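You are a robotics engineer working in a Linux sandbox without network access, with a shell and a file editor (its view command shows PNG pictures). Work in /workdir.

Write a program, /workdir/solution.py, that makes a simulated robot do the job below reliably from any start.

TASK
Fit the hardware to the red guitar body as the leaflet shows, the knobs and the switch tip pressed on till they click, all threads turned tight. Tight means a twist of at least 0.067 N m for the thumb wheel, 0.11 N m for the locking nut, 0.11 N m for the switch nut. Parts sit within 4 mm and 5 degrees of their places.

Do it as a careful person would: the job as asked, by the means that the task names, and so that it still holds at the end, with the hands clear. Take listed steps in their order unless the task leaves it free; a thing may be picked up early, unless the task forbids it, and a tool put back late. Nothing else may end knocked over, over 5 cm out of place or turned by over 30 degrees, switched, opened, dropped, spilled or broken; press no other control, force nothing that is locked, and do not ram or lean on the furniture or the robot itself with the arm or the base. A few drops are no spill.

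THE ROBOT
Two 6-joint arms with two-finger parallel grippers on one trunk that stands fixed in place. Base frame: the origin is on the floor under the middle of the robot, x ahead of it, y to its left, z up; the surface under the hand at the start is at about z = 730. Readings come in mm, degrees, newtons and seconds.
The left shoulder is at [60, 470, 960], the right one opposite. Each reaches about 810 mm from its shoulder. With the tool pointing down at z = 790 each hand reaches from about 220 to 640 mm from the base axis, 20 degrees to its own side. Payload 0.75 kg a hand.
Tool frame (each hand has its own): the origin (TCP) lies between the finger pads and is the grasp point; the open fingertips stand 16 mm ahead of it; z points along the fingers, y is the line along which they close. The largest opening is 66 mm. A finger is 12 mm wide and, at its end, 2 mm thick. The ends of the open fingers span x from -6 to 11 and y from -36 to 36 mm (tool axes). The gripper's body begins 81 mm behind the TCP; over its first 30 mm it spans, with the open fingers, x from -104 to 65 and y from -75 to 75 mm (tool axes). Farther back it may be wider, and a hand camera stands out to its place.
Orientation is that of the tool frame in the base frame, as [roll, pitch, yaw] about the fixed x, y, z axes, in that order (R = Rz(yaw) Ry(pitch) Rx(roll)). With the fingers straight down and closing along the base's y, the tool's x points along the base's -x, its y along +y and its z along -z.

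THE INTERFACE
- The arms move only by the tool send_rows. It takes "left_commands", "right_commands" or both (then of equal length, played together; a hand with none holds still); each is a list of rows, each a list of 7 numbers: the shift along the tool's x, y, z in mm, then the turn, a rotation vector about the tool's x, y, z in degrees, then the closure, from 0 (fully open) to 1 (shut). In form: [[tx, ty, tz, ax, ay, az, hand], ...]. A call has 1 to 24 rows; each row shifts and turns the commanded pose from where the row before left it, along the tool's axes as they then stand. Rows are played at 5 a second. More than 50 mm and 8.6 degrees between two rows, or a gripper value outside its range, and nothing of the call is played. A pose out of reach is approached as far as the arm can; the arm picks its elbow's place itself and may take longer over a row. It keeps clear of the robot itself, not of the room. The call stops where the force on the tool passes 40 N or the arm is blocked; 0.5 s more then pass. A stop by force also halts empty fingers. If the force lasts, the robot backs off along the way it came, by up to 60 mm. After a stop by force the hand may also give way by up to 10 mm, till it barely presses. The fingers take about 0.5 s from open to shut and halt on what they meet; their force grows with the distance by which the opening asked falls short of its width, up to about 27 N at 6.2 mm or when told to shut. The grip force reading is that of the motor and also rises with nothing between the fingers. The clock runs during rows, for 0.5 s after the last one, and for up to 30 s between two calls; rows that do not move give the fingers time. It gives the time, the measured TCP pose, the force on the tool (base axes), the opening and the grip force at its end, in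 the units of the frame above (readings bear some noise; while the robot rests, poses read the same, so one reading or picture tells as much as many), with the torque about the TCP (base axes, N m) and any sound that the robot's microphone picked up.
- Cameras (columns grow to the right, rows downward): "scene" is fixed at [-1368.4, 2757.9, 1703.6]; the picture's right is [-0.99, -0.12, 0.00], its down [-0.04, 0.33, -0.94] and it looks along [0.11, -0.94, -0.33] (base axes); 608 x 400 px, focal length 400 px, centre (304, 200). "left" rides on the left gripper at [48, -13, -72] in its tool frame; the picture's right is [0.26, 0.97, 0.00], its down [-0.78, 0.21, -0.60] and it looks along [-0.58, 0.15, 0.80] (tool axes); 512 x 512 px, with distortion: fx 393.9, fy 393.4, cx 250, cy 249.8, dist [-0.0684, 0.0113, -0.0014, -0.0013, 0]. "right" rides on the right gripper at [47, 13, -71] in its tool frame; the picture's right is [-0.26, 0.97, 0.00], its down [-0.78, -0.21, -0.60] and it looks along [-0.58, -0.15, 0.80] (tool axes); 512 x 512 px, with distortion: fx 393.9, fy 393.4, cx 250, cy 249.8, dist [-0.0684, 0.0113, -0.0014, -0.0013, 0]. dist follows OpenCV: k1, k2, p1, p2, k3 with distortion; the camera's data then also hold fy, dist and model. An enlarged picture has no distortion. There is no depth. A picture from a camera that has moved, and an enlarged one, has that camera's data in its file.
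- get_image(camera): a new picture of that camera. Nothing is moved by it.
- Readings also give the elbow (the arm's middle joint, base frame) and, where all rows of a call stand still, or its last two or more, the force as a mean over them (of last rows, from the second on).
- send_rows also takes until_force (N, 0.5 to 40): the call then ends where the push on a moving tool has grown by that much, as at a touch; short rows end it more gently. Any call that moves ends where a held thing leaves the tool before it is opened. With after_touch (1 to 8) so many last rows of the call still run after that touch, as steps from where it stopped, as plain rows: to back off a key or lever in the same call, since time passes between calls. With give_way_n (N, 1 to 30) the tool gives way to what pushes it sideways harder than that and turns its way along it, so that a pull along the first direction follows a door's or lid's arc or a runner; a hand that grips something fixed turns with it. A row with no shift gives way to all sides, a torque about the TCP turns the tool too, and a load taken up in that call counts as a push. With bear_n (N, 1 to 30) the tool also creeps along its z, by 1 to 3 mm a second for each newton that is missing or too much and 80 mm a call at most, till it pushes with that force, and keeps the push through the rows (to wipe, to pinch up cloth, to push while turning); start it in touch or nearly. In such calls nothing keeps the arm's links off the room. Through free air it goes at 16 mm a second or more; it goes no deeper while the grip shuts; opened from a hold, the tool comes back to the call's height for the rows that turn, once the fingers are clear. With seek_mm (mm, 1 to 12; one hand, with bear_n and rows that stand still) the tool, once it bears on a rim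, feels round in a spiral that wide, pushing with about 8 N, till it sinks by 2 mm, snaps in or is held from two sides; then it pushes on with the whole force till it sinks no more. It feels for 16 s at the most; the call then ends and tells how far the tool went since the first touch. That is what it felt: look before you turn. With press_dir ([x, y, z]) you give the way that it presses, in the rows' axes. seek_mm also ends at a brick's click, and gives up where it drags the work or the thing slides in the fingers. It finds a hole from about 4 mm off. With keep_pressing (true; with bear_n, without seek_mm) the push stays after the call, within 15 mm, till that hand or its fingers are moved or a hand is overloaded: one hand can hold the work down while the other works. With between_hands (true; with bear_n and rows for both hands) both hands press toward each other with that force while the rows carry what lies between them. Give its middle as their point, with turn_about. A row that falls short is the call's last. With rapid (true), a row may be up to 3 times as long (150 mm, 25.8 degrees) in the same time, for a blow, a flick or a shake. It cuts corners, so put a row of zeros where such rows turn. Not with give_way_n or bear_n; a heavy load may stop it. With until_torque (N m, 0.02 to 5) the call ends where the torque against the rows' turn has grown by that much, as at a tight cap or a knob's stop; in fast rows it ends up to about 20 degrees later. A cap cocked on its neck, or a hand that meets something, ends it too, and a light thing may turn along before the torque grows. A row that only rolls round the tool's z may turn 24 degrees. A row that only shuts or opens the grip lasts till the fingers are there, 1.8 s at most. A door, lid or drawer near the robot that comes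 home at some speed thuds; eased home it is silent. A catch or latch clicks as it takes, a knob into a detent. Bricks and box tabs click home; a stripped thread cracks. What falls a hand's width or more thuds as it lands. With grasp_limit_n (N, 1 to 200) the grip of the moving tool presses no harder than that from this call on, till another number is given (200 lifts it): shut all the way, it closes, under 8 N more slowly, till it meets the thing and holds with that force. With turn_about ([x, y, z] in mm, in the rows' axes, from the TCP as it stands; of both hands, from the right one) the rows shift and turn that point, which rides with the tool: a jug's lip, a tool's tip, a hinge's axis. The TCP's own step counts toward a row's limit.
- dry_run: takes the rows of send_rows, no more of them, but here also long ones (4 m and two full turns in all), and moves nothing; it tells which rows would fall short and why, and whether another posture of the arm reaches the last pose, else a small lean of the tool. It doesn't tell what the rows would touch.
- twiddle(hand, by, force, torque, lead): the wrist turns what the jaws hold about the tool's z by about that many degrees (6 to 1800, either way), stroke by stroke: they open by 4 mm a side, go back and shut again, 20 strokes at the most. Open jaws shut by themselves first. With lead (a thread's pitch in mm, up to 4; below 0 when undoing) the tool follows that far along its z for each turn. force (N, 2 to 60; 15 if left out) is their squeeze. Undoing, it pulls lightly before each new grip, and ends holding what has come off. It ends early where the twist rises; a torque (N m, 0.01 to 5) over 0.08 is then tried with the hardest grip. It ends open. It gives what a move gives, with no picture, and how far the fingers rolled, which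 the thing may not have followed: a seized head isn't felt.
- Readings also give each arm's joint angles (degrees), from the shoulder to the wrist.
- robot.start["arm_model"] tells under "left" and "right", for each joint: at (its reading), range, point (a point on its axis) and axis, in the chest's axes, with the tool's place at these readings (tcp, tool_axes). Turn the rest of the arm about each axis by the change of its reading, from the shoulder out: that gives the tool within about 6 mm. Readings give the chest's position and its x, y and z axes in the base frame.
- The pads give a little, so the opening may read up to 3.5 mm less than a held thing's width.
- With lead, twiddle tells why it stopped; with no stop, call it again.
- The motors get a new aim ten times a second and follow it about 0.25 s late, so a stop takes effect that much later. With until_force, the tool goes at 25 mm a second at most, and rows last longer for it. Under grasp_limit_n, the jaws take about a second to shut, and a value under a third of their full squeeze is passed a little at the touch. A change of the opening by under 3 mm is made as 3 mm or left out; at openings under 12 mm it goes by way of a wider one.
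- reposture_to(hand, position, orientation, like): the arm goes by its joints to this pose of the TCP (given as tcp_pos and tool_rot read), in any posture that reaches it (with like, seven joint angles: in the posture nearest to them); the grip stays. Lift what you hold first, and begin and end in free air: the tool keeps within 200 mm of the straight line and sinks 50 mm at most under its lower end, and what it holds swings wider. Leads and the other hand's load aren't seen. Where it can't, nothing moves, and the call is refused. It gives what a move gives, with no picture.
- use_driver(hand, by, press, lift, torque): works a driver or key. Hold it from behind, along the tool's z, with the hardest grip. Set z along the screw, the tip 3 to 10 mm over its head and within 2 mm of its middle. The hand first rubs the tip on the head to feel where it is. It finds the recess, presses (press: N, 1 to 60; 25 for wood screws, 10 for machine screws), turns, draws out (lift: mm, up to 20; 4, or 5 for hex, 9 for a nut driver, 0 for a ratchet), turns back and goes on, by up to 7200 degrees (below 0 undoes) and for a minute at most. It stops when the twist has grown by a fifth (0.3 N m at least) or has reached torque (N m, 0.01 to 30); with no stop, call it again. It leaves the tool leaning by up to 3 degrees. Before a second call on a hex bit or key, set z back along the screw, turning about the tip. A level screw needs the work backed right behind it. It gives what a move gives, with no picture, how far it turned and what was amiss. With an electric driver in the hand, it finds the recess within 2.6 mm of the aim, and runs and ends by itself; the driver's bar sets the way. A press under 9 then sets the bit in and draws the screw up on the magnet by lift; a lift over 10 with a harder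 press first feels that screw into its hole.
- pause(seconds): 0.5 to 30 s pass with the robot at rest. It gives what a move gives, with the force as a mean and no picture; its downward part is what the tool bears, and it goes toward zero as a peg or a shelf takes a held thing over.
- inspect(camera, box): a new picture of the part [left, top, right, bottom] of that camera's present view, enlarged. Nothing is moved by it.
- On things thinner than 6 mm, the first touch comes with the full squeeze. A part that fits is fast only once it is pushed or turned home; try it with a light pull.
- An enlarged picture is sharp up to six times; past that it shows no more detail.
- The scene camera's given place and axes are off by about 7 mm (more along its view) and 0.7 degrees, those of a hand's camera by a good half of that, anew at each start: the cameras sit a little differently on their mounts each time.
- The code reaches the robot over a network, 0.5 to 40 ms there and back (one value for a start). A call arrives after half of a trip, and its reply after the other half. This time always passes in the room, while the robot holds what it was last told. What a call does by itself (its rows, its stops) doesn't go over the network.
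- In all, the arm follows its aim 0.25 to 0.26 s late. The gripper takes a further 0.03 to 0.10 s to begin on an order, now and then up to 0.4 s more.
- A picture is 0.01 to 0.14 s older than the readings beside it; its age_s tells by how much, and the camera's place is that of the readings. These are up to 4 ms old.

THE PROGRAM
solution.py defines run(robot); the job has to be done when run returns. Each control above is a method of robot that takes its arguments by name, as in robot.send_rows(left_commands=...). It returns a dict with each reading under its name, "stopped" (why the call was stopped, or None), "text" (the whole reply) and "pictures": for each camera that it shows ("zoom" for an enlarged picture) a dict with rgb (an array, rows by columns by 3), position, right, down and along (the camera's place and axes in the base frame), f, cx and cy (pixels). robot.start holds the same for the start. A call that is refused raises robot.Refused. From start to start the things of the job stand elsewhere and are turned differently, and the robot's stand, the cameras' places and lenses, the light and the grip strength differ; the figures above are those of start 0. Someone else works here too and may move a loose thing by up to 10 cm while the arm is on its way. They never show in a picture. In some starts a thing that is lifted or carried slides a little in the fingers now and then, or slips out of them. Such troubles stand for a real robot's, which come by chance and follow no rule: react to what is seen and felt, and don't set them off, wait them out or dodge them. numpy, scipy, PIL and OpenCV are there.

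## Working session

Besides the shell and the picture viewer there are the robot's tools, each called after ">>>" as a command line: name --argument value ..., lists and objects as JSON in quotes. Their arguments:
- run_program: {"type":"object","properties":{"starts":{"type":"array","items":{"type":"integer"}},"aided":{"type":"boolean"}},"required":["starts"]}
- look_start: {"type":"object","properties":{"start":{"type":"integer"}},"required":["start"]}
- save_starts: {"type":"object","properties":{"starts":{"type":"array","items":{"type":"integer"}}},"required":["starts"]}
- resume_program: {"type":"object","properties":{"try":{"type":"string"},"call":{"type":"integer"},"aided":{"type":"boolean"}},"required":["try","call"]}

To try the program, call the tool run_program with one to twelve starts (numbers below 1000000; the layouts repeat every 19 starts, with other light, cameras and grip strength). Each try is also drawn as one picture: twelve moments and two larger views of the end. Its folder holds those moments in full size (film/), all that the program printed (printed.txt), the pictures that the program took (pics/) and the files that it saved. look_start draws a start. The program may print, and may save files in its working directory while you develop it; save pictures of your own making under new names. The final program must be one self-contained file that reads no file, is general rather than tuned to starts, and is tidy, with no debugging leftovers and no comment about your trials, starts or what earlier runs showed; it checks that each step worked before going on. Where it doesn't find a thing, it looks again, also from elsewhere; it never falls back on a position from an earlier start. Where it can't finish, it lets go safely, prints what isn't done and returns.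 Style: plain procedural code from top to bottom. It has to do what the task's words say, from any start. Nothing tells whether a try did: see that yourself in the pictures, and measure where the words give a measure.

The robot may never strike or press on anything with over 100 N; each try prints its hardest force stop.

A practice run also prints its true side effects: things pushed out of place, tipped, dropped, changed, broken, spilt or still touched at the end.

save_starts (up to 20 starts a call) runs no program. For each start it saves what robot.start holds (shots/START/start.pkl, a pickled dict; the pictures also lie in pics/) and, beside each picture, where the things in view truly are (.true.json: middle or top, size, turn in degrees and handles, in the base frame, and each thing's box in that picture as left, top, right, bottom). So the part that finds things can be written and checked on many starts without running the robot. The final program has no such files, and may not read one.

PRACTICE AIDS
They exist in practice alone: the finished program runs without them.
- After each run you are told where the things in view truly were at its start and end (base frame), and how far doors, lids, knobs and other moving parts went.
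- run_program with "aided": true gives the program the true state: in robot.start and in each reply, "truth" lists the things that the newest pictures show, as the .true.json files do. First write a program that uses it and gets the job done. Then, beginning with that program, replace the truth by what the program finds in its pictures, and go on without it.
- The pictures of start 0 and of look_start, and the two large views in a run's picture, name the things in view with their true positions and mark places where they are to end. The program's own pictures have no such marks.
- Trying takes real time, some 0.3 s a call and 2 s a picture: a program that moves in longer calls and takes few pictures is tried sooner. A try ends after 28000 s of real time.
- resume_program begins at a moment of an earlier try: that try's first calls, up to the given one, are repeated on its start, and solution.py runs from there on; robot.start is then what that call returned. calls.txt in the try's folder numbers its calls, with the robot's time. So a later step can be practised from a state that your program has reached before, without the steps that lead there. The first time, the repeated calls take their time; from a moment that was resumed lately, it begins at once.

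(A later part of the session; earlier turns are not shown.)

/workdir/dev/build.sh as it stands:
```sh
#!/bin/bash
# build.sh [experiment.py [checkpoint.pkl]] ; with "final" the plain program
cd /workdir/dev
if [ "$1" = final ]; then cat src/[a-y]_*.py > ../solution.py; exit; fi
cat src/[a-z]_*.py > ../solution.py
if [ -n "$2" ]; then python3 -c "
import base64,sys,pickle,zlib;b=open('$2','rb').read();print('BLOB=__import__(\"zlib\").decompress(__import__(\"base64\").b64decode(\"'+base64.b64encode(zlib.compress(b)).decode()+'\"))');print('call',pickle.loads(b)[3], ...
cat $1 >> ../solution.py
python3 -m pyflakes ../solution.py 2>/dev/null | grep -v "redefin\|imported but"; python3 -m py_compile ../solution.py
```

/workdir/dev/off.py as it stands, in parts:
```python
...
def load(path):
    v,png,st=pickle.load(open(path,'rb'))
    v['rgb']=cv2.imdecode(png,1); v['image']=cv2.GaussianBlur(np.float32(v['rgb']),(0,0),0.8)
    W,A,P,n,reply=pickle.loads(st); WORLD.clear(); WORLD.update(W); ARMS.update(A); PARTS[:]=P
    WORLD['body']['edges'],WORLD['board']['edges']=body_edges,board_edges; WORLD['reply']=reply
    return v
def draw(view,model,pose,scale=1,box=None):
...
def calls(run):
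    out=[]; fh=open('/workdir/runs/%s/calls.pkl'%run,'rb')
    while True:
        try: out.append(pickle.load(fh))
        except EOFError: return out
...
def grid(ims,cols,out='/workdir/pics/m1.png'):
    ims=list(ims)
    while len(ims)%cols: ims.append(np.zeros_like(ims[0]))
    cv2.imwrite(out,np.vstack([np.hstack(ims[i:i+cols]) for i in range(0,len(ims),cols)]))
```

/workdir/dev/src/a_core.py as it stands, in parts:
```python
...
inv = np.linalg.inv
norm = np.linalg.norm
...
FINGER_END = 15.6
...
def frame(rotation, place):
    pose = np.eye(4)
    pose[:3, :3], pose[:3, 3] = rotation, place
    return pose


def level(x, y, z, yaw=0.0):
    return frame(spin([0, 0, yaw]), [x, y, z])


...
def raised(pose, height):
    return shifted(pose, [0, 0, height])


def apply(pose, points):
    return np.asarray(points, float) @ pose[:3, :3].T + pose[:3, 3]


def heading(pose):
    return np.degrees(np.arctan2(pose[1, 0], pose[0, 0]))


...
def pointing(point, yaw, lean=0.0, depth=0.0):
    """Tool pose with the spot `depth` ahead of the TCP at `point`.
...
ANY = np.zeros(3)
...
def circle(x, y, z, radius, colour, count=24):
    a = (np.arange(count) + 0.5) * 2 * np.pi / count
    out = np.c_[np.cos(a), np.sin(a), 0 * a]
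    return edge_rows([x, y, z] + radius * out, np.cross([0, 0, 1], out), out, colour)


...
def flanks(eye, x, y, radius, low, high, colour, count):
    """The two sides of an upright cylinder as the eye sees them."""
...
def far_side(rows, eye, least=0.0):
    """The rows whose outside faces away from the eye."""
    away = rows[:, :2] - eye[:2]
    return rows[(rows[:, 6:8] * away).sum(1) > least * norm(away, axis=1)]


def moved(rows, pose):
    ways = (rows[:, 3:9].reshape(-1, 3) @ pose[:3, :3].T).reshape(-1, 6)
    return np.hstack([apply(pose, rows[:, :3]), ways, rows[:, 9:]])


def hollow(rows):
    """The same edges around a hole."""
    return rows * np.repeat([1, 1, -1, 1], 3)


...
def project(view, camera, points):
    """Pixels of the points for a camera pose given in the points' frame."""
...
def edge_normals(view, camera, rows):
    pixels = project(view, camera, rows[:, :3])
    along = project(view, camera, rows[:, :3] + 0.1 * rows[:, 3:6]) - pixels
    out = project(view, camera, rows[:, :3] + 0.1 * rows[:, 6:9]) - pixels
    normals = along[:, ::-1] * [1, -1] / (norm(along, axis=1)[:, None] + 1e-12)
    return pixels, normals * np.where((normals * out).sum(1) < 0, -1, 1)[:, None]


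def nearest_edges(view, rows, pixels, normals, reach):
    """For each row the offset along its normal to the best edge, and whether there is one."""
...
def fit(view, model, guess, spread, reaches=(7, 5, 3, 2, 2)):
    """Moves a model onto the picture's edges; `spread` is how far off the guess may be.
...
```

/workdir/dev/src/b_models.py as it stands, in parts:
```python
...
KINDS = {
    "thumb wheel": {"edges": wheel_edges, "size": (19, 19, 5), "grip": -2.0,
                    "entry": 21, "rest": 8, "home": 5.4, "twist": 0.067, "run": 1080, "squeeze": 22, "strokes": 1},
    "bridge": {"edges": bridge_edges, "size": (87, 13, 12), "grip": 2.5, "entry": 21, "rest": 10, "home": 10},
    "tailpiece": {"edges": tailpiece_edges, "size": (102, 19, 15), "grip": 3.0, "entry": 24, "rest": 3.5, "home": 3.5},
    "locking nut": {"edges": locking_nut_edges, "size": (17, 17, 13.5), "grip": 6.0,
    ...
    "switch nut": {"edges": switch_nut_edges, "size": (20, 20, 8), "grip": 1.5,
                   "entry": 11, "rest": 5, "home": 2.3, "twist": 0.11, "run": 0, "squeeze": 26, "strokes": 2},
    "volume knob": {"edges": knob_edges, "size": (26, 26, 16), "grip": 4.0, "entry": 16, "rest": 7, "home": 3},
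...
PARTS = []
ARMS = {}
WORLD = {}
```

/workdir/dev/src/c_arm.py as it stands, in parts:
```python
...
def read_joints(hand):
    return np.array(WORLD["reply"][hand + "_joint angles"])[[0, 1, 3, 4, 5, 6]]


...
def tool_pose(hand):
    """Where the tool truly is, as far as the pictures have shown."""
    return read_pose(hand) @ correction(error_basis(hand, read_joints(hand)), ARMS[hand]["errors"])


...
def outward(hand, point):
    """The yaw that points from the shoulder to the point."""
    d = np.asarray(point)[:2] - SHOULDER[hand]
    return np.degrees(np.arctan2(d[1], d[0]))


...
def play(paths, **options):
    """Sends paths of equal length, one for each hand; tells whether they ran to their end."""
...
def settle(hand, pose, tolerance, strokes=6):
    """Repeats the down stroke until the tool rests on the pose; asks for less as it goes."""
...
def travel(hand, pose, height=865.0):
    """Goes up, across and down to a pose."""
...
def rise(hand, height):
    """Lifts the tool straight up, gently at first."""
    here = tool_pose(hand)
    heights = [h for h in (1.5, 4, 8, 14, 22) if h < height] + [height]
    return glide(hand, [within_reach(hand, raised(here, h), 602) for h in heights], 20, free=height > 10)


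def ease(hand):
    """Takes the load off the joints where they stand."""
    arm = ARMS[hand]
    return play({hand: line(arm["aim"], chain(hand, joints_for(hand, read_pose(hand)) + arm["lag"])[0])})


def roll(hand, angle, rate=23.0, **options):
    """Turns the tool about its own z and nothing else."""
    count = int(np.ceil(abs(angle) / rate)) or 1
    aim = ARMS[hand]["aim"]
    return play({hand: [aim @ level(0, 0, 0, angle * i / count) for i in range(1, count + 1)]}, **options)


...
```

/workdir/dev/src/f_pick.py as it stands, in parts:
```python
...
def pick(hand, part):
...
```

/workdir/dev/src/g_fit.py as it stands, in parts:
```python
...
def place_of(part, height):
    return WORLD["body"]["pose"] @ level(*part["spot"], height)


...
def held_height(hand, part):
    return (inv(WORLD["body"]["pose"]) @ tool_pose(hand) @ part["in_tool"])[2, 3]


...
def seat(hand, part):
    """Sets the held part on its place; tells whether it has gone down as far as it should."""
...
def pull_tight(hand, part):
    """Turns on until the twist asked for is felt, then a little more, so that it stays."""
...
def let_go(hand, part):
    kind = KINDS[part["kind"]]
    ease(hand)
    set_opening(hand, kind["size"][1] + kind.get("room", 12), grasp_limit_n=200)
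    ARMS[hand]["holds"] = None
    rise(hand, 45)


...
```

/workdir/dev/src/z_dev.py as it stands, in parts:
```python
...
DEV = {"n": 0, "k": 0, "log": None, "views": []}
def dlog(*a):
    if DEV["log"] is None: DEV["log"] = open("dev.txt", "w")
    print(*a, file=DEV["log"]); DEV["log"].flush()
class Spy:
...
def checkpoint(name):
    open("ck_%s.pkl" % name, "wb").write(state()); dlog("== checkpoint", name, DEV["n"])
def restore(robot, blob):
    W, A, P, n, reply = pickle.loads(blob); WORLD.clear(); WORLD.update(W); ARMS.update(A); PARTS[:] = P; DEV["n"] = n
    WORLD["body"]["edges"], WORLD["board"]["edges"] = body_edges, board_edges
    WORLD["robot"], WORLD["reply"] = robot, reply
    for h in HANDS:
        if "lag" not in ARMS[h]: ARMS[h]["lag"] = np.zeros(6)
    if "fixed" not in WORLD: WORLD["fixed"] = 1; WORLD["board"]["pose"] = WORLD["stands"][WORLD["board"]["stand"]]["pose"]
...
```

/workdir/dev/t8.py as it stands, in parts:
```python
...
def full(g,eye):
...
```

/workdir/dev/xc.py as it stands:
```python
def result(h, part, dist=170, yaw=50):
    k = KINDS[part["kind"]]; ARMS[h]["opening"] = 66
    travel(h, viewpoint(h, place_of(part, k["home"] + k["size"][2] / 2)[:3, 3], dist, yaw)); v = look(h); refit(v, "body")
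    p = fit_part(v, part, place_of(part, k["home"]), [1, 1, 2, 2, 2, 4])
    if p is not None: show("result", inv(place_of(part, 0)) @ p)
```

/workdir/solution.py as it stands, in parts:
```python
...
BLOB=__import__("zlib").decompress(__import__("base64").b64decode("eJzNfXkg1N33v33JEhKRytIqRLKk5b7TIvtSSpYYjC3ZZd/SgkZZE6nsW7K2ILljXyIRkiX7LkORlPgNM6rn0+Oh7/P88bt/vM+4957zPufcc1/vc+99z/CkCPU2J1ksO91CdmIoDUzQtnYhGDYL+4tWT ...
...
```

View /workdir/pics/m1.png

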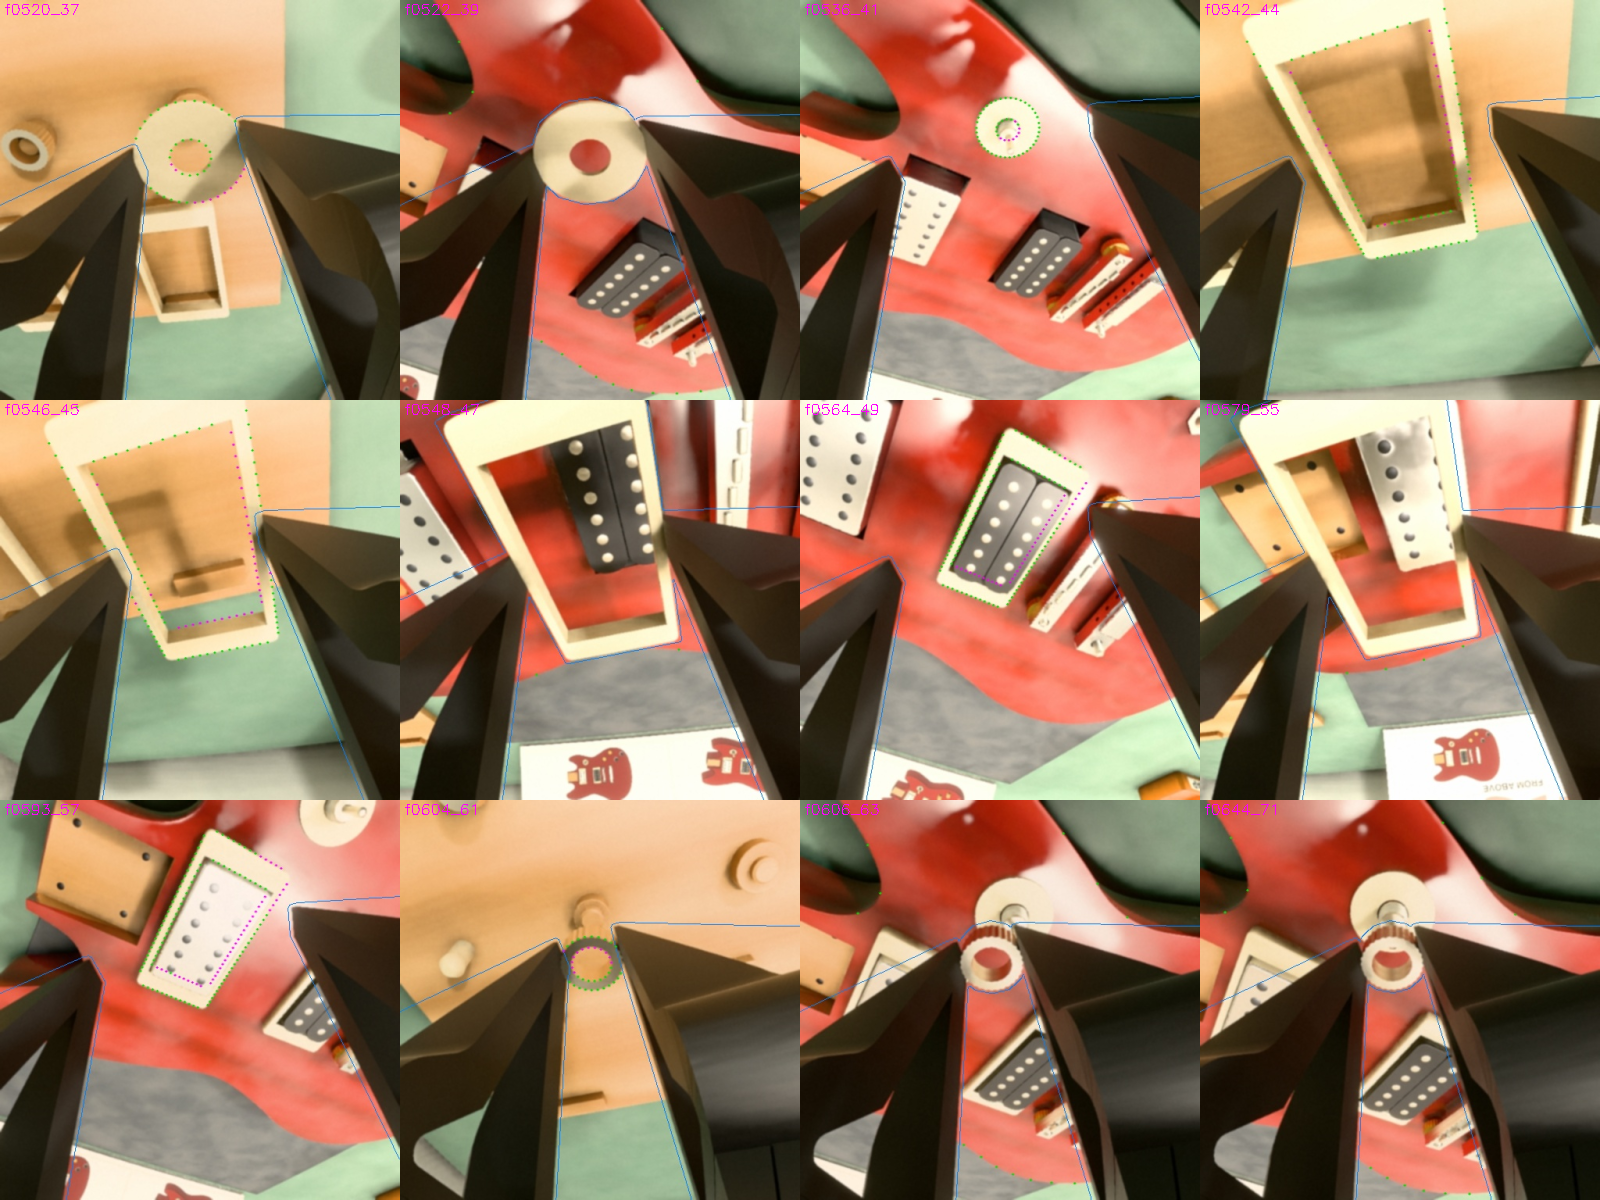

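```bash
cd /workdir/dev && python3 - <<'E'
p='src/b_models.py'; s=open(p).read()
s=s.replace('"entry": 11, "rest": 5, "home": 2.3,','"entry": 11.5, "rest": 8.5, "home": 2,')
open(p,'w').write(s)
E
cat > x17b.py <<'E'
def true_yaw(name, near):
    WORLD["robot"].get_image(camera="right")
    ts = DEV["truth"]; ts = ts["things"] if isinstance(ts, dict) else ts
    c = [t for t in ts if t["name"] == name and norm(np.array(t["centre"][:2]) - near[:2]) < 20]
    return (c[0]["yaw"], c[0]["centre"][2]) if c else None
_regrip = regrip
def regrip(h, part, *a):
    _regrip(h, part, *a); dlog("YAW", true_yaw(part["kind"], place_of(part, 0)[:3, 3]))
def run(robot):
    restore(Spy(robot), BLOB)
    h = "right"; KINDS["switch nut"]["run"] = 0
    for i in (11, 12, 14, 16):
        part = PARTS[i]; k = KINDS[part["kind"]]
        dlog("=====", i, part["kind"])
        if i > 11 and not pick(h, part):
            dlog("NO PICK"); checkpoint("nopick%d" % i)
            if ARMS[h]["holds"]: return
            rise(h, 40); continue
        ok = seat(h, part); checkpoint("seated%d" % i)
        if not ok: return
        if "twist" in k:
            dlog("YAW", true_yaw(part["kind"], place_of(part, 0)[:3, 3]))
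            k["run"] = 2160
            turned = 0
            while turned < 3000:
                s = read_joints(h)[5]; free = roll(h, 150 - s, 12, until_torque=0.05); turned += max(30, read_joints(h)[5] - s); dlog("turned", turned, free)
                if not free: break
                regrip(h, part, np.interp(turned, [0, 2160], [8.5, 2.5]), -150, 1.0)
            dlog(pull_tight(h, part))
        if i in (12, 16):
            for j in range(8):
                play({h: [raised(ARMS[h]["aim"], -2)]}); dlog("   PRESS", held_height(h, part), WORLD["reply"][h + "_wrist_force"])
                if WORLD["reply"][h + "_wrist_force"][2] > 24: break
        let_go(h, part); part["fitted"] = True
        result(h, part); dlog("YAW", true_yaw(part["kind"], place_of(part, 0)[:3, 3]))
        checkpoint("p%d" % i)
        if i in (12, 14):
            ARMS[h]["opening"] = 0; top = place_of(part, 28)[:3, 3]
            P = pointing(top, outward(h, top), 0, FINGER_END) @ level(-3.3, 0, 0)
            travel(h, raised(P, 10)); settle(h, P, 1.5)
            for j in range(20):
                play({h: [raised(ARMS[h]["aim"], -2)]}); dlog("   TOP", apply(inv(place_of(part, 0)) @ tool_pose(h), [3.3, 0, FINGER_END]), WORLD["reply"][h + "_wrist_force"])
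                if WORLD["reply"][h + "_wrist_force"][2] > 32: break
            ease(h); rise(h, 40); result(h, part); dlog("YAW", true_yaw(part["kind"], place_of(part, 0)[:3, 3]))
E
cat xc.py x17b.py > x17.py; ./build.sh x17.py ../runs/039_start6/ck_seated11.pkl
```

```text
call 650
```

>>> resume_program --try "039_start6" --call 650 --aided true

```text
start 6: the program ran to its end; ended at 1350 s after 252 calls; force stops 0; side effects: gb switch tip is still touched; picture: runs/040_start6/film.png
truly, at the start (base frame, mm): open-coil pickup middle [498.0, 245.0, 742.0], turned -79.0 degrees; pickup ring middle [635.0, -379.0, 749.0], turned -84.0 degrees; covered pickup middle [496.0, 328.0, 742.0], turned -98.0 degrees; pickup ring middle [645.0, -479.0, 749.0], turned -84.0 degrees; guitar bridge middle [676.0, 243.0, 736.0], turned -70.0 degrees; tailpiece middle [690.0, 343.0, 737.0], turned -123.0 degrees; switch washer middle [544.0, -369.0, 748.0], turned -84.0 degrees; thumb wheel middle [483.0, -361.0, 749.0], turned -84.0 degrees; locking nut middle [494.0, -472.0, 746.0], turned -84.0 degrees; thumb wheel middle [488.0, -416.0, 749.0], turned -84.0 degrees; locking nut middle [500.0, -528.0, 746.0], turned -84.0 degrees; volume knob middle [423.0, -367.0, 747.0], turned -84.0 degrees; volume knob middle [434.0, -478.0, 747.0], turned -84.0 degrees; tone knob middle [429.0, -422.0, 747.0], turned -84.0 degrees; tone knob middle [440.0, -534.0, 747.0], turned -84.0 degrees; switch nut middle [551.0, -438.0, 751.0], turned -84.0 degrees
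truly, at the end (base frame, mm): open-coil pickup middle [348.0, -78.0, 777.0], turned -82.0 degrees; pickup ring middle [347.0, -78.0, 782.0], turned -82.0 degrees; covered pickup middle [360.0, -168.0, 777.0], turned -82.0 degrees; pickup ring middle [360.0, -169.0, 782.0], turned -82.0 degrees; guitar bridge middle [341.0, -33.0, 794.0], turned -82.0 degrees; switch washer middle [275.0, -155.0, 778.0], turned -41.0 degrees; thumb wheel middle [378.0, -28.0, 786.0], turned -45.0 degrees; volume knob middle [248.0, -34.0, 787.0], turned -41.0 degrees; switch nut middle [275.0, -155.0, 783.0], turned -35.0 degrees; switch tip middle [273.0, -156.0, 839.0], turned -26.0 degrees; guitar body middle [345.0, -69.0, 769.0], turned -82.0 degrees; valve middle [453.0, 475.0, 779.0], turned -90.0 degrees; valve holder middle [453.0, 475.0, 739.0], turned -90.0 degrees; scrap tray middle [583.0, 460.0, 746.0], turned -90.0 degrees; parts board middle [551.0, -438.0, 740.0], turned -84.0 degrees; valve cage middle [486.0, 690.0, 855.0], turned -90.0 degrees
```

```bash
cd /workdir/dev && grep -v "^#" ../runs/040_start6/dev.txt | grep -v "regrip miss\|settled\| body " | cut -c1-130; grep -n "click\|sound" ../runs/040_start6/dev.txt | cut -c1-250
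```

```text
===== 11 switch nut
    f0652_1 switch_nut 40 1.00 [-0.    0.56  0.    0.13  0.04 -0.26] [ 277.13 -151.5   817.16] 57.6
       over [-0.49 -0.17 14.22] [-0.01  0.18 57.3 ]
       down [-0.55  0.09  8.73] [ 0.03  0.13 57.3 ]
== checkpoint seated11 659
YAW (-25.0, 789.0)
turned 145.1 True
YAW (-163.0, 788.0)
turned 444.29999999999995 True
YAW (-97.0, 788.0)
turned 743.5 True
YAW (-38.0, 787.0)
turned 1043.4 True
YAW (20.0, 786.0)
turned 1342.0 True
YAW (90.0, 785.0)
turned 1641.2 True
YAW (162.0, 784.0)
turned 1941.7 True
YAW (-136.0, 783.0)
turned 2177.7 False
YAW (-16.0, 783.0)
       felt True -12.7
YAW (-28.0, 783.0)
       Mz -0.07 18.1 25.9
YAW (-35.0, 783.0)
       Mz 0.12 18.3 26.0
True
    f0744_4 switch_nut 50 0.72 [ 0.18 -0.15 -0.   -0.44 -0.38  1.39] [ 278.82 -152.83  780.42] 7.8
       result [-0.44 -0.38  3.39] [-0.15 -0.18 57.3 ]
YAW (-35.0, 783.0)
== checkpoint p11 745
===== 12 volume knob
    f0747_5 knob 126 0.94 [-0.03 -0.01 -1.02 -0.89  0.3   0.55] [ 426.69 -365.35  739.53] 4.8
    f0749_6 knob 126 0.97 [ 0.08 -0.02  1.09 -0.18 -0.03 -0.41] [ 426.51 -365.4   739.13] 5.8
    f0752_7 knob 126 0.98 [ 0.1  -0.06  0.98  0.42  0.11 -0.16] [ 426.92 -365.24  738.97] 6.8
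       before [ 2.89 -0.44 19.21] [ -0.03   0.06 -57.3 ]
    f0756_8 knob 83 0.84 [ 0.03  1.51 -0.05 -0.17 -0.07 -0.03] [ 426.36 -363.86  772.83] 6.7
       after [ 3.06 -0.04 19.24] [ -1.51  -0.21 -57.28]
    f0758_9 knob 83 0.84 [ 0.06  0.3  -0.05  0.    0.    0.05] [255.27 -36.3  821.33] 56.6
       over [-0.88 -0.18 18.4 ] [ 0.18 -0.05 57.3 ]
       down [-0.14  0.09  4.48] [ 0.18  0.06 57.3 ]
== checkpoint seated12 770
   PRESS 4.376455508011972 [-1.0, -1.8, 8.9]
   PRESS 3.965510279865743 [-1.4, -3.6, 11.8]
   PRESS 3.5629426230145 [-1.1, -3.4, 14.0]
   PRESS 3.464822523369996 [-2.0, -6.1, 16.2]
   PRESS 2.4637830656686717 [-4.3, -7.9, 19.9]
   PRESS 2.1637665107865907 [-3.0, -6.8, 21.8]
   PRESS 1.061672264533172 [-2.4, -7.9, 22.7]
   PRESS -0.3507500314491665 [-5.8, -10.9, 23.4]
    f0783_12 knob 126 0.97 [ 0.2   0.03 -0.26 -0.55 -0.46  1.4 ] [252.47 -32.03 780.41] 7.6
       result [-0.55 -0.46  4.4 ] [ 0.03 -0.2  57.3 ]
YAW (-41.0, 787.0)
== checkpoint p12 784
   TOP [-0.13 -0.17 25.09] [0.2, -0.4, 3.0]
   TOP [-0.07  0.24 23.49] [-1.2, -0.7, 2.8]
   TOP [ 0.02  0.26 22.18] [-0.1, 0.5, 2.3]
   TOP [ 0.04  0.44 19.98] [0.6, 0.2, 2.5]
   TOP [ 0.11  0.86 19.18] [0.1, 0.0, 6.3]
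   TOP [ 0.2   0.85 19.08] [-0.9, -3.0, 10.7]
   TOP [ 0.23  0.94 19.08] [-1.6, -4.0, 13.8]
   TOP [ 0.24  1.03 19.08] [-2.1, -5.1, 17.0]
   TOP [ 0.4   1.06 19.08] [-2.2, -3.7, 20.9]
   TOP [ 0.41  1.16 19.08] [-4.2, -9.4, 23.0]
   TOP [ 0.41  1.16 19.08] [-5.1, -10.3, 25.2]
   TOP [ 0.44  1.28 19.08] [-4.5, -8.5, 26.5]
   TOP [ 0.54  1.26 19.08] [-6.4, -14.5, 30.9]
   TOP [ 0.57  1.35 19.08] [-6.4, -15.0, 32.8]
    f0804_14 knob 126 0.97 [ 0.1   0.22  0.06 -0.64 -0.51  1.42] [252.41 -31.59 780.67] 8.0
       result [-0.64 -0.51  4.42] [ 0.22 -0.1  57.3 ]
YAW (-41.0, 787.0)
===== 14 tone knob
    f0807_15 knob 126 0.92 [ 0.02  0.05  0.91 -0.6   0.23 -0.46] [ 432.61 -421.12  738.58] 6.7
    f0809_16 knob 126 0.91 [ 0.14  0.02  0.55 -0.19  0.2   0.28] [ 432.4  -420.94  738.86] 7.2
    f0811_17 knob 126 0.90 [ 0.14 -0.02 -0.06 -0.23 -0.21  0.04] [ 432.2  -421.17  738.89] 7.2
       before [ 3.67 -0.57 20.31] [ -0.48   0.08 -57.3 ]
    f0815_18 knob 85 0.95 [-0.25  0.14  0.02  0.77 -0.09  0.49] [ 430.8  -420.38  773.03] 7.1
       after [ 2.9  -0.08 19.82] [ -0.62   0.34 -57.3 ]
    f0817_19 knob 85 0.89 [-0.13  0.37 -0.01 -0.   -0.01 -0.07] [255.33  41.85 820.36] 69.3
       over [-0.3  -0.19 18.59] [ 0.12  0.05 57.3 ]
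       down [-0.19 -0.25  4.2 ] [ 0.18  0.01 57.3 ]
== checkpoint seated14 826
    f0831_22 knob 126 0.95 [-0.94  0.66  0.03 -0.44 -0.24  1.17] [250.12  44.7  780.58] 7.8
       result [-0.44 -0.24  4.17] [ 0.66  0.94 57.29]
YAW (-21.0, 788.0)
== checkpoint p14 832
   TOP [ 0.05 -0.59 25.25] [-1.4, -3.6, 2.0]
   TOP [ 0.46  0.33 25.14] [0.3, 1.7, 2.3]
   TOP [ 0.75  0.52 23.14] [0.2, 1.6, 1.8]
   TOP [ 0.57  0.84 21.14] [-0.4, 1.7, 2.3]
   TOP [ 0.78  0.91 19.84] [0.9, 1.7, 3.7]
   TOP [ 0.95  1.24 19.53] [1.6, 5.7, 10.9]
   TOP [ 1.09  1.41 19.53] [0.7, 1.0, 11.7]
   TOP [ 1.3   1.41 19.53] [0.6, 0.0, 13.0]
   TOP [ 1.33  1.43 19.43] [0.2, 1.5, 17.0]
   TOP [ 1.44  1.44 19.43] [-3.3, -7.5, 15.9]
   TOP [ 1.58  1.62 19.52] [-2.6, -8.2, 17.2]
   TOP [ 1.45  1.43 18.52] [-0.6, -3.0, 19.5]
   TOP [ 1.47  1.46 18.52] [-2.2, -4.7, 23.0]
   TOP [ 1.5   1.58 18.52] [-2.4, -5.7, 26.4]
   TOP [ 1.59  1.57 18.52] [-2.6, -8.7, 29.2]
   TOP [ 1.62  1.66 18.52] [-3.8, -10.2, 31.5]
   TOP [ 1.64  1.77 18.51] [-5.4, -12.1, 34.2]
    f0855_24 knob 126 0.96 [-0.98  0.78  0.   -0.27 -0.29  0.34] [250.38  44.76 779.67] 7.8
       result [-0.27 -0.29  3.34] [ 0.78  0.98 57.29]
YAW (-22.0, 787.0)
===== 16 switch tip
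    f0859_25 tip 62 0.74 [ 0.13  0.17 -0.06 -1.09  0.45  0.69] [ 560.95 -502.41  739.63] 5.7
    f0861_26 tip 62 0.66 [ 0.11  0.09  0.18 -0.56  0.52  0.36] [ 560.34 -501.95  739.99] 5.9
    f0863_27 tip 62 0.66 [-0.02  0.16  0.2  -0.18  0.04  0.47] [ 560.16 -501.93  740.46] 6.1
       before [ 3.43 -0.37 23.15] [ -0.39   0.08 -57.3 ]
    f0867_28 tip 27 0.48 [-0.12 -0.17  0.01  0.85  0.92 -0.16] [ 558.7  -500.49  772.68] 6.2
       after [ 3.43  0.   23.15] [ -0.39   0.08 -57.3 ]
    f0869_29 tip 27 0.89 [-0.17  0.57 -0.01  0.6   0.04  0.18] [ 283.21 -156.37  837.19] 65.1
       over [-0.7  -0.13 29.9 ] [ 0.42 -0.04 57.3 ]
       down [ 0.23  1.02 27.59] [ 0.13 -0.32 57.3 ]
    f0875_31 tip 26 0.65 [-0.08  1.55  0.   -0.88 -0.1   0.53] [ 277.85 -152.82  828.61] 64.8
       over [-0.43  0.05 29.76] [ 0.1  -0.03 57.3 ]
       down [ 1.81  2.32 27.24] [-0.48 -0.59 57.29]
    f0883_33 tip 29 0.59 [-0.01  0.09 -0.   -2.56  0.57  0.03] [ 278.68 -151.44  829.21] 64.9
       over [-0.22  0.06 29.97] [ 0.16 -0.1  57.3 ]
       down [ 0.46  0.8  27.96] [ 0.02 -0.24 57.3 ]
    f0890_35 tip 28 0.18 [-0.08  0.33  0.01 -0.24 -1.19  0.1 ] [ 279.59 -151.98  828.76] 65.2
       over [-0.23  0.53 29.26] [ 0.25 -0.03 57.3 ]
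       down [ 0.69  1.59 27.95] [-0.05 -0.31 57.3 ]
    f0898_37 tip 26 0.19 [-0.02  0.11 -0.   -0.15 -1.17  0.03] [ 280.5  -151.08  830.08] 64.9
       over [-0.24  0.2  29.75] [ 0.17  0.03 57.3 ]
       down [-0.34  0.2  28.55] [ 0.16  0.03 57.3 ]
== checkpoint seated16 902
```

```bash
cd /workdir/dev && python3 - <<'E'
from off import *
C=calls('040_start6')
import collections
print(collections.Counter(k for c in C for k in c[3] if not k.startswith(('left_','right_'))))
for c in C:
    t=c[3].get('text','')
    for w in ('click','sound','heard','snap'):
        if w in t: print(c[0],[l for l in t.split('\n') if w in l]); break
ims=[]
for n in (859,861,863,867,869,875,883,898):
    v=load('../runs/040_start6/v%04d.pkl'%n)
    ims.append(cv2.resize(v['rgb'][70:290,140:360,::-1],(400,400),interpolation=cv2.INTER_CUBIC))
grid(ims,4)
E
sed -n '/^#84[0-9]/p' ../runs/040_start6/dev.txt | cut -c1-200
```

```text
Counter({'stopped': 211, 'text': 211, 'time_s': 211, "right joints allow a turn about the tool's z of": 211, 'chest position': 211, 'chest axes': 211, 'stops so far': 211, 'heard': 2, 'stopped in row 21 (right hand)': 1, 'stopped in row 5 (right hand)': 1})
775 ['heard: snap']
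846 ['heard: snap']
#840 1266s   r [250.5, 46.4, 812.3] F[1.6, 5.7, 10.9] Mz-0.03 o0.0/20.6  
#841 1267s   r [250.6, 46.6, 812.3] F[0.7, 1.0, 11.7] Mz-0.03 o0.0/20.0  
#842 1268s   r [250.8, 46.6, 812.3] F[0.6, 0.0, 13.0] Mz-0.02 o0.0/20.2  
#843 1269s   r [250.8, 46.6, 812.2] F[0.2, 1.5, 17.0] Mz-0.03 o0.0/20.1  
#844 1269s   r [250.9, 46.6, 812.2] F[-3.3, -7.5, 15.9] Mz-0.02 o0.0/20.6  
#845 1270s   r [251.0, 46.8, 812.3] F[-2.6, -8.2, 17.2] Mz0.01 o0.0/20.3  
#846 1271s   r [250.9, 46.6, 811.3] F[-0.6, -3.0, 19.5] Mz-0.03 o0.0/20.3  {'heard': 'snap'}
#847 1272s   r [250.9, 46.6, 811.3] F[-2.2, -4.7, 23.0] Mz-0.03 o0.0/20.3  
#848 1272s   r [250.9, 46.7, 811.3] F[-2.4, -5.7, 26.4] Mz-0.05 o0.0/20.3  
#849 1273s   r [251.0, 46.7, 811.3] F[-2.6, -8.7, 29.2] Mz-0.02 o0.0/20.3  
```

View /workdir/pics/m1.png

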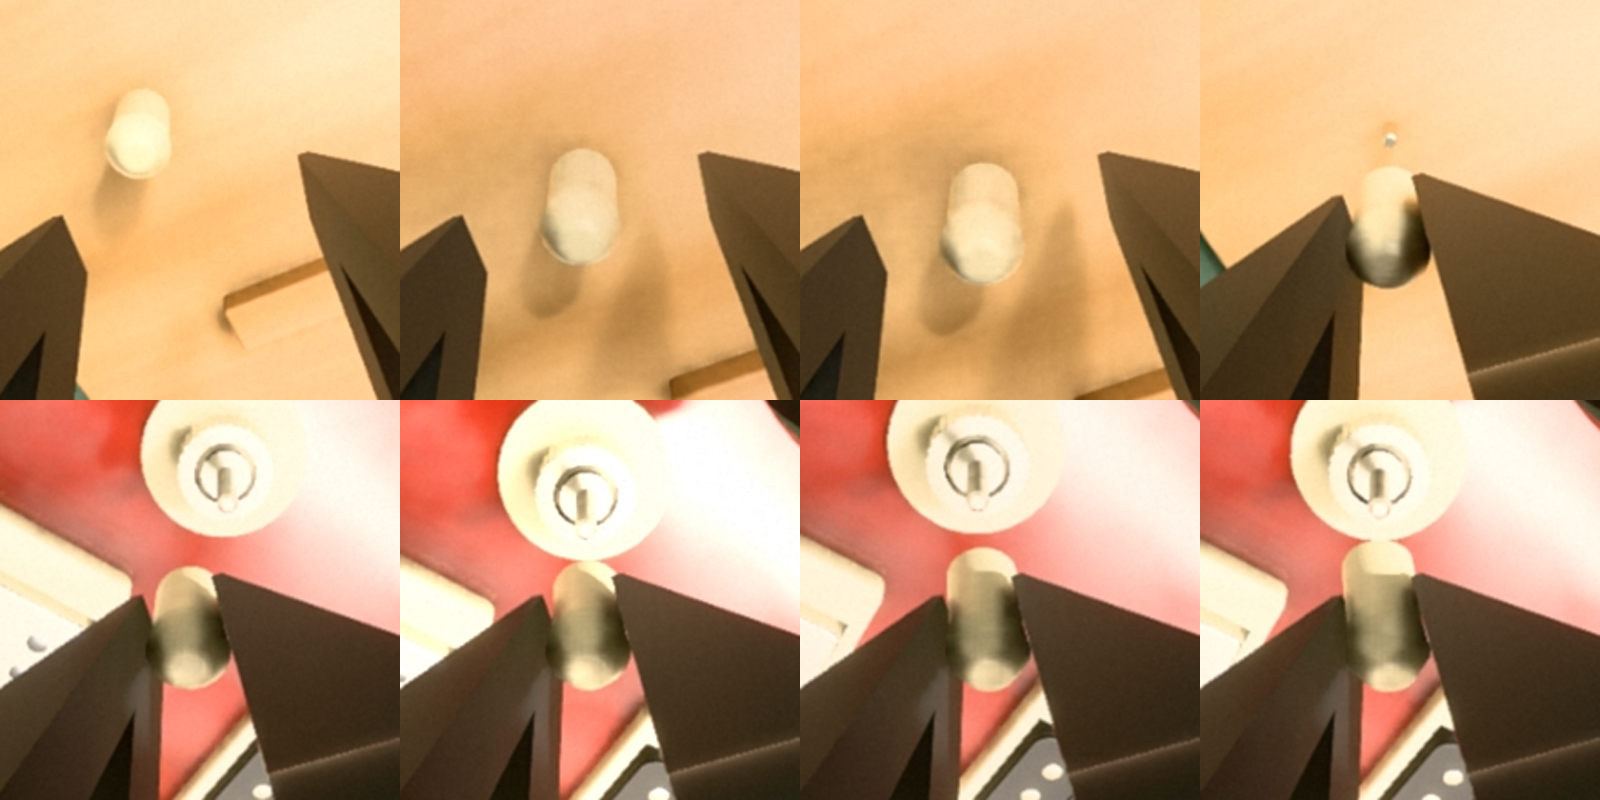

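```bash
cd /workdir/dev && grep -n "^#86[4-7]" ../runs/040_start6/dev.txt | cut -c1-150; cat > o12.py <<'E'
from off import *
def tip_model(R=5.4,zc=14.6,r=4.7):
    def tip_edges(eye):
        ray=np.array([0,0,zc])-eye
        ball=circle(0,0,0,R,ANY,32)
        ball=moved(ball,frame(Rotation.align_vectors([ray],[[0,0,1]])[0].as_matrix(),[0,0,zc]))
        ball=ball[ball[:,2]>zc-0.2*R]
        foot=circle(0,0,0,r,ANY,36)
        return np.vstack([ball, hollow(far_side(hollow(foot),eye,0.2)), flanks(eye,0,0,r,0,7,ANY,5)])
    return tip_edges
V=[load('../runs/040_start6/v%04d.pkl'%n) for n in (859,861,863)]
G=level(560.6,-502.2,739,0)
def res(x):
    M=tip_model(*x[:3]); P=level(x[3],x[4],739,0); out=[]
    for v in V:
        C=inv(P)@v['camera']; E=M(C[:3,3]); out.append((C,E,v))
    return out
x=np.array([5.4,14.6,4.7,560.6,-502.2])
for it in range(8):
    base=res(x); goals=[]
    for C,E,v in base:
        u,n=edge_normals(v,C,E); d,ok=nearest_edges(v,E,u,n,4 if it<3 else 2); goals.append((u+d[:,None]*n,n,ok))
    def f(y):
        o=[]
        for (C,E,v),(g,n,ok) in zip(res(y),goals):
            if len(E)!=len(g): return np.full(sum(len(g[0]) for g in goals),5.)
            o.append(((project(v,C,E[:,:3])-g)*n).sum(1)*ok)
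        return np.concatenate(o)
    r=least_squares(f,x,loss='soft_l1',f_scale=.5,diff_step=1e-5); x=r.x; print(x,np.sqrt(np.mean(r.fun**2)))
M=tip_model(*x[:3]); ims=[draw(v,M,level(x[3],x[4],739,0),3,(170,100,330,260)) for v in V]
for n in (867,869,875,883,890):
    v=load('../runs/040_start6/v%04d.pkl'%n); p=PARTS[16]
    if n==867: g=inv(V[2]['tool'])@level(x[3],x[4],739,heading(v['tool']@p['in_tool'])); g[1,3]=0; print(g[:3,3])
    F=fit(v,M,v['tool']@g,[1,8,1,2,1,.5],(9,7,5,3,2,2)); g=inv(v['tool'])@F['pose']; print(n,F['count'],F['share'],g[:3,3],g[:3,2]*57.3,apply(g,[0,0,14.6]))
    ims.append(draw(v,M,F['pose'],3,(170,110,330,270)))
grid(ims,4)
E
python3 o12.py
```

```text
312:#864 1292s   r [559.5, -500.8, 764.0] F[-1.8, -0.7, -1.2] Mz0.01 o32.9/0.0  
313:#865 1293s   r [559.6, -500.8, 764.1] F[-2.0, -0.3, -0.8] Mz-0.01 o9.8/25.6  
315:#866 1295s   r [558.1, -501.4, 796.7] F[1.1, -1.1, -5.0] Mz0.0 o9.8/26.1  
[   5.43   14.61    4.77  560.7  -502.19] 1.306743348282901
[   5.43   14.61    4.77  560.7  -502.19] 1.343974142488897
[   5.43   14.61    4.77  560.7  -502.19] 1.3458366402722328
[   5.43   14.61    4.77  560.7  -502.19] 0.957803721118309
[   5.43   14.61    4.77  560.7  -502.19] 0.9557556531846232
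[   5.43   14.61    4.77  560.7  -502.19] 0.95902815260284
[   5.43   14.61    4.77  560.7  -502.19] 0.9620533919846399
[   5.43   14.61    4.77  560.7  -502.19] 0.9642413663606363
[ 2.87  0.   24.61]
867 24 0.7916666666666666 [ 2.   -0.   24.51] [ -0.54  -0.21 -57.3 ] [ 1.86 -0.06  9.91]
869 23 0.9565217391304348 [ 2.11 -0.23 24.45] [ -0.74  -0.5  -57.29] [ 1.92 -0.36  9.85]
875 25 0.88 [ 3.51 -0.11 24.4 ] [ -7.58   0.57 -56.79] [1.58 0.04 9.93]
883 26 0.9230769230769231 [ 6.2  -0.33 23.92] [-18.68   1.89 -54.14] [ 1.44  0.15 10.13]
890 27 0.8148148148148148 [ 7.12 -0.32 23.43] [-22.76   2.05 -52.55] [ 1.32  0.21 10.04]
```

View /workdir/pics/m1.png

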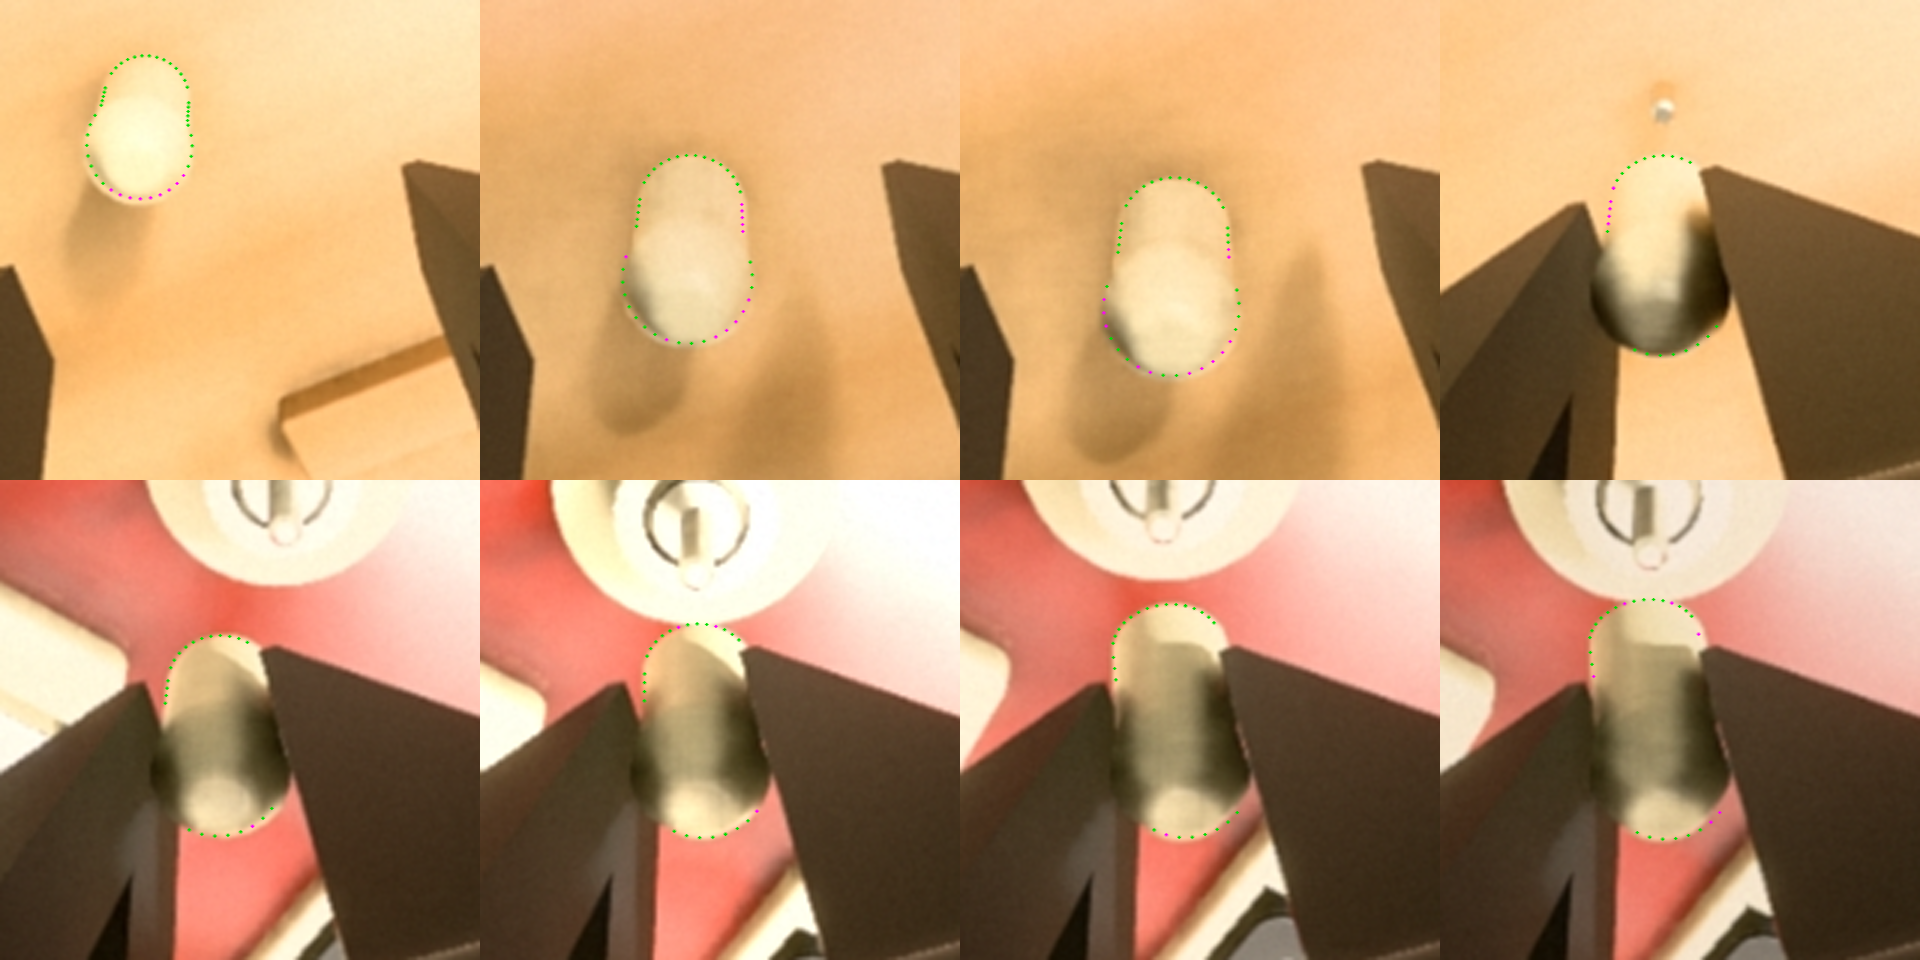

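```bash
cd /workdir/dev && python3 - <<'E'
from off import *
ims=[]
for r,n in (('040_start6',747),('040_start6',752),('040_start6',758),('040_start6',783),('040_start6',807),('040_start6',811),('040_start6',817),('040_start6',855)):
    v=load('../runs/%s/v%04d.pkl'%(r,n)); ims.append(cv2.resize(v['rgb'][:,:,::-1],(400,400),interpolation=cv2.INTER_AREA))
for r in ('020_start4','020_start5'):
    for f in sorted(glob.glob('../runs/%s/v*.pkl'%r))[6:10:2]:
        v=load(f); ims.append(cv2.resize(v['rgb'][:,:,::-1],(400,400),interpolation=cv2.INTER_AREA))
grid(ims,4)
E
```

```text
(no output)
```

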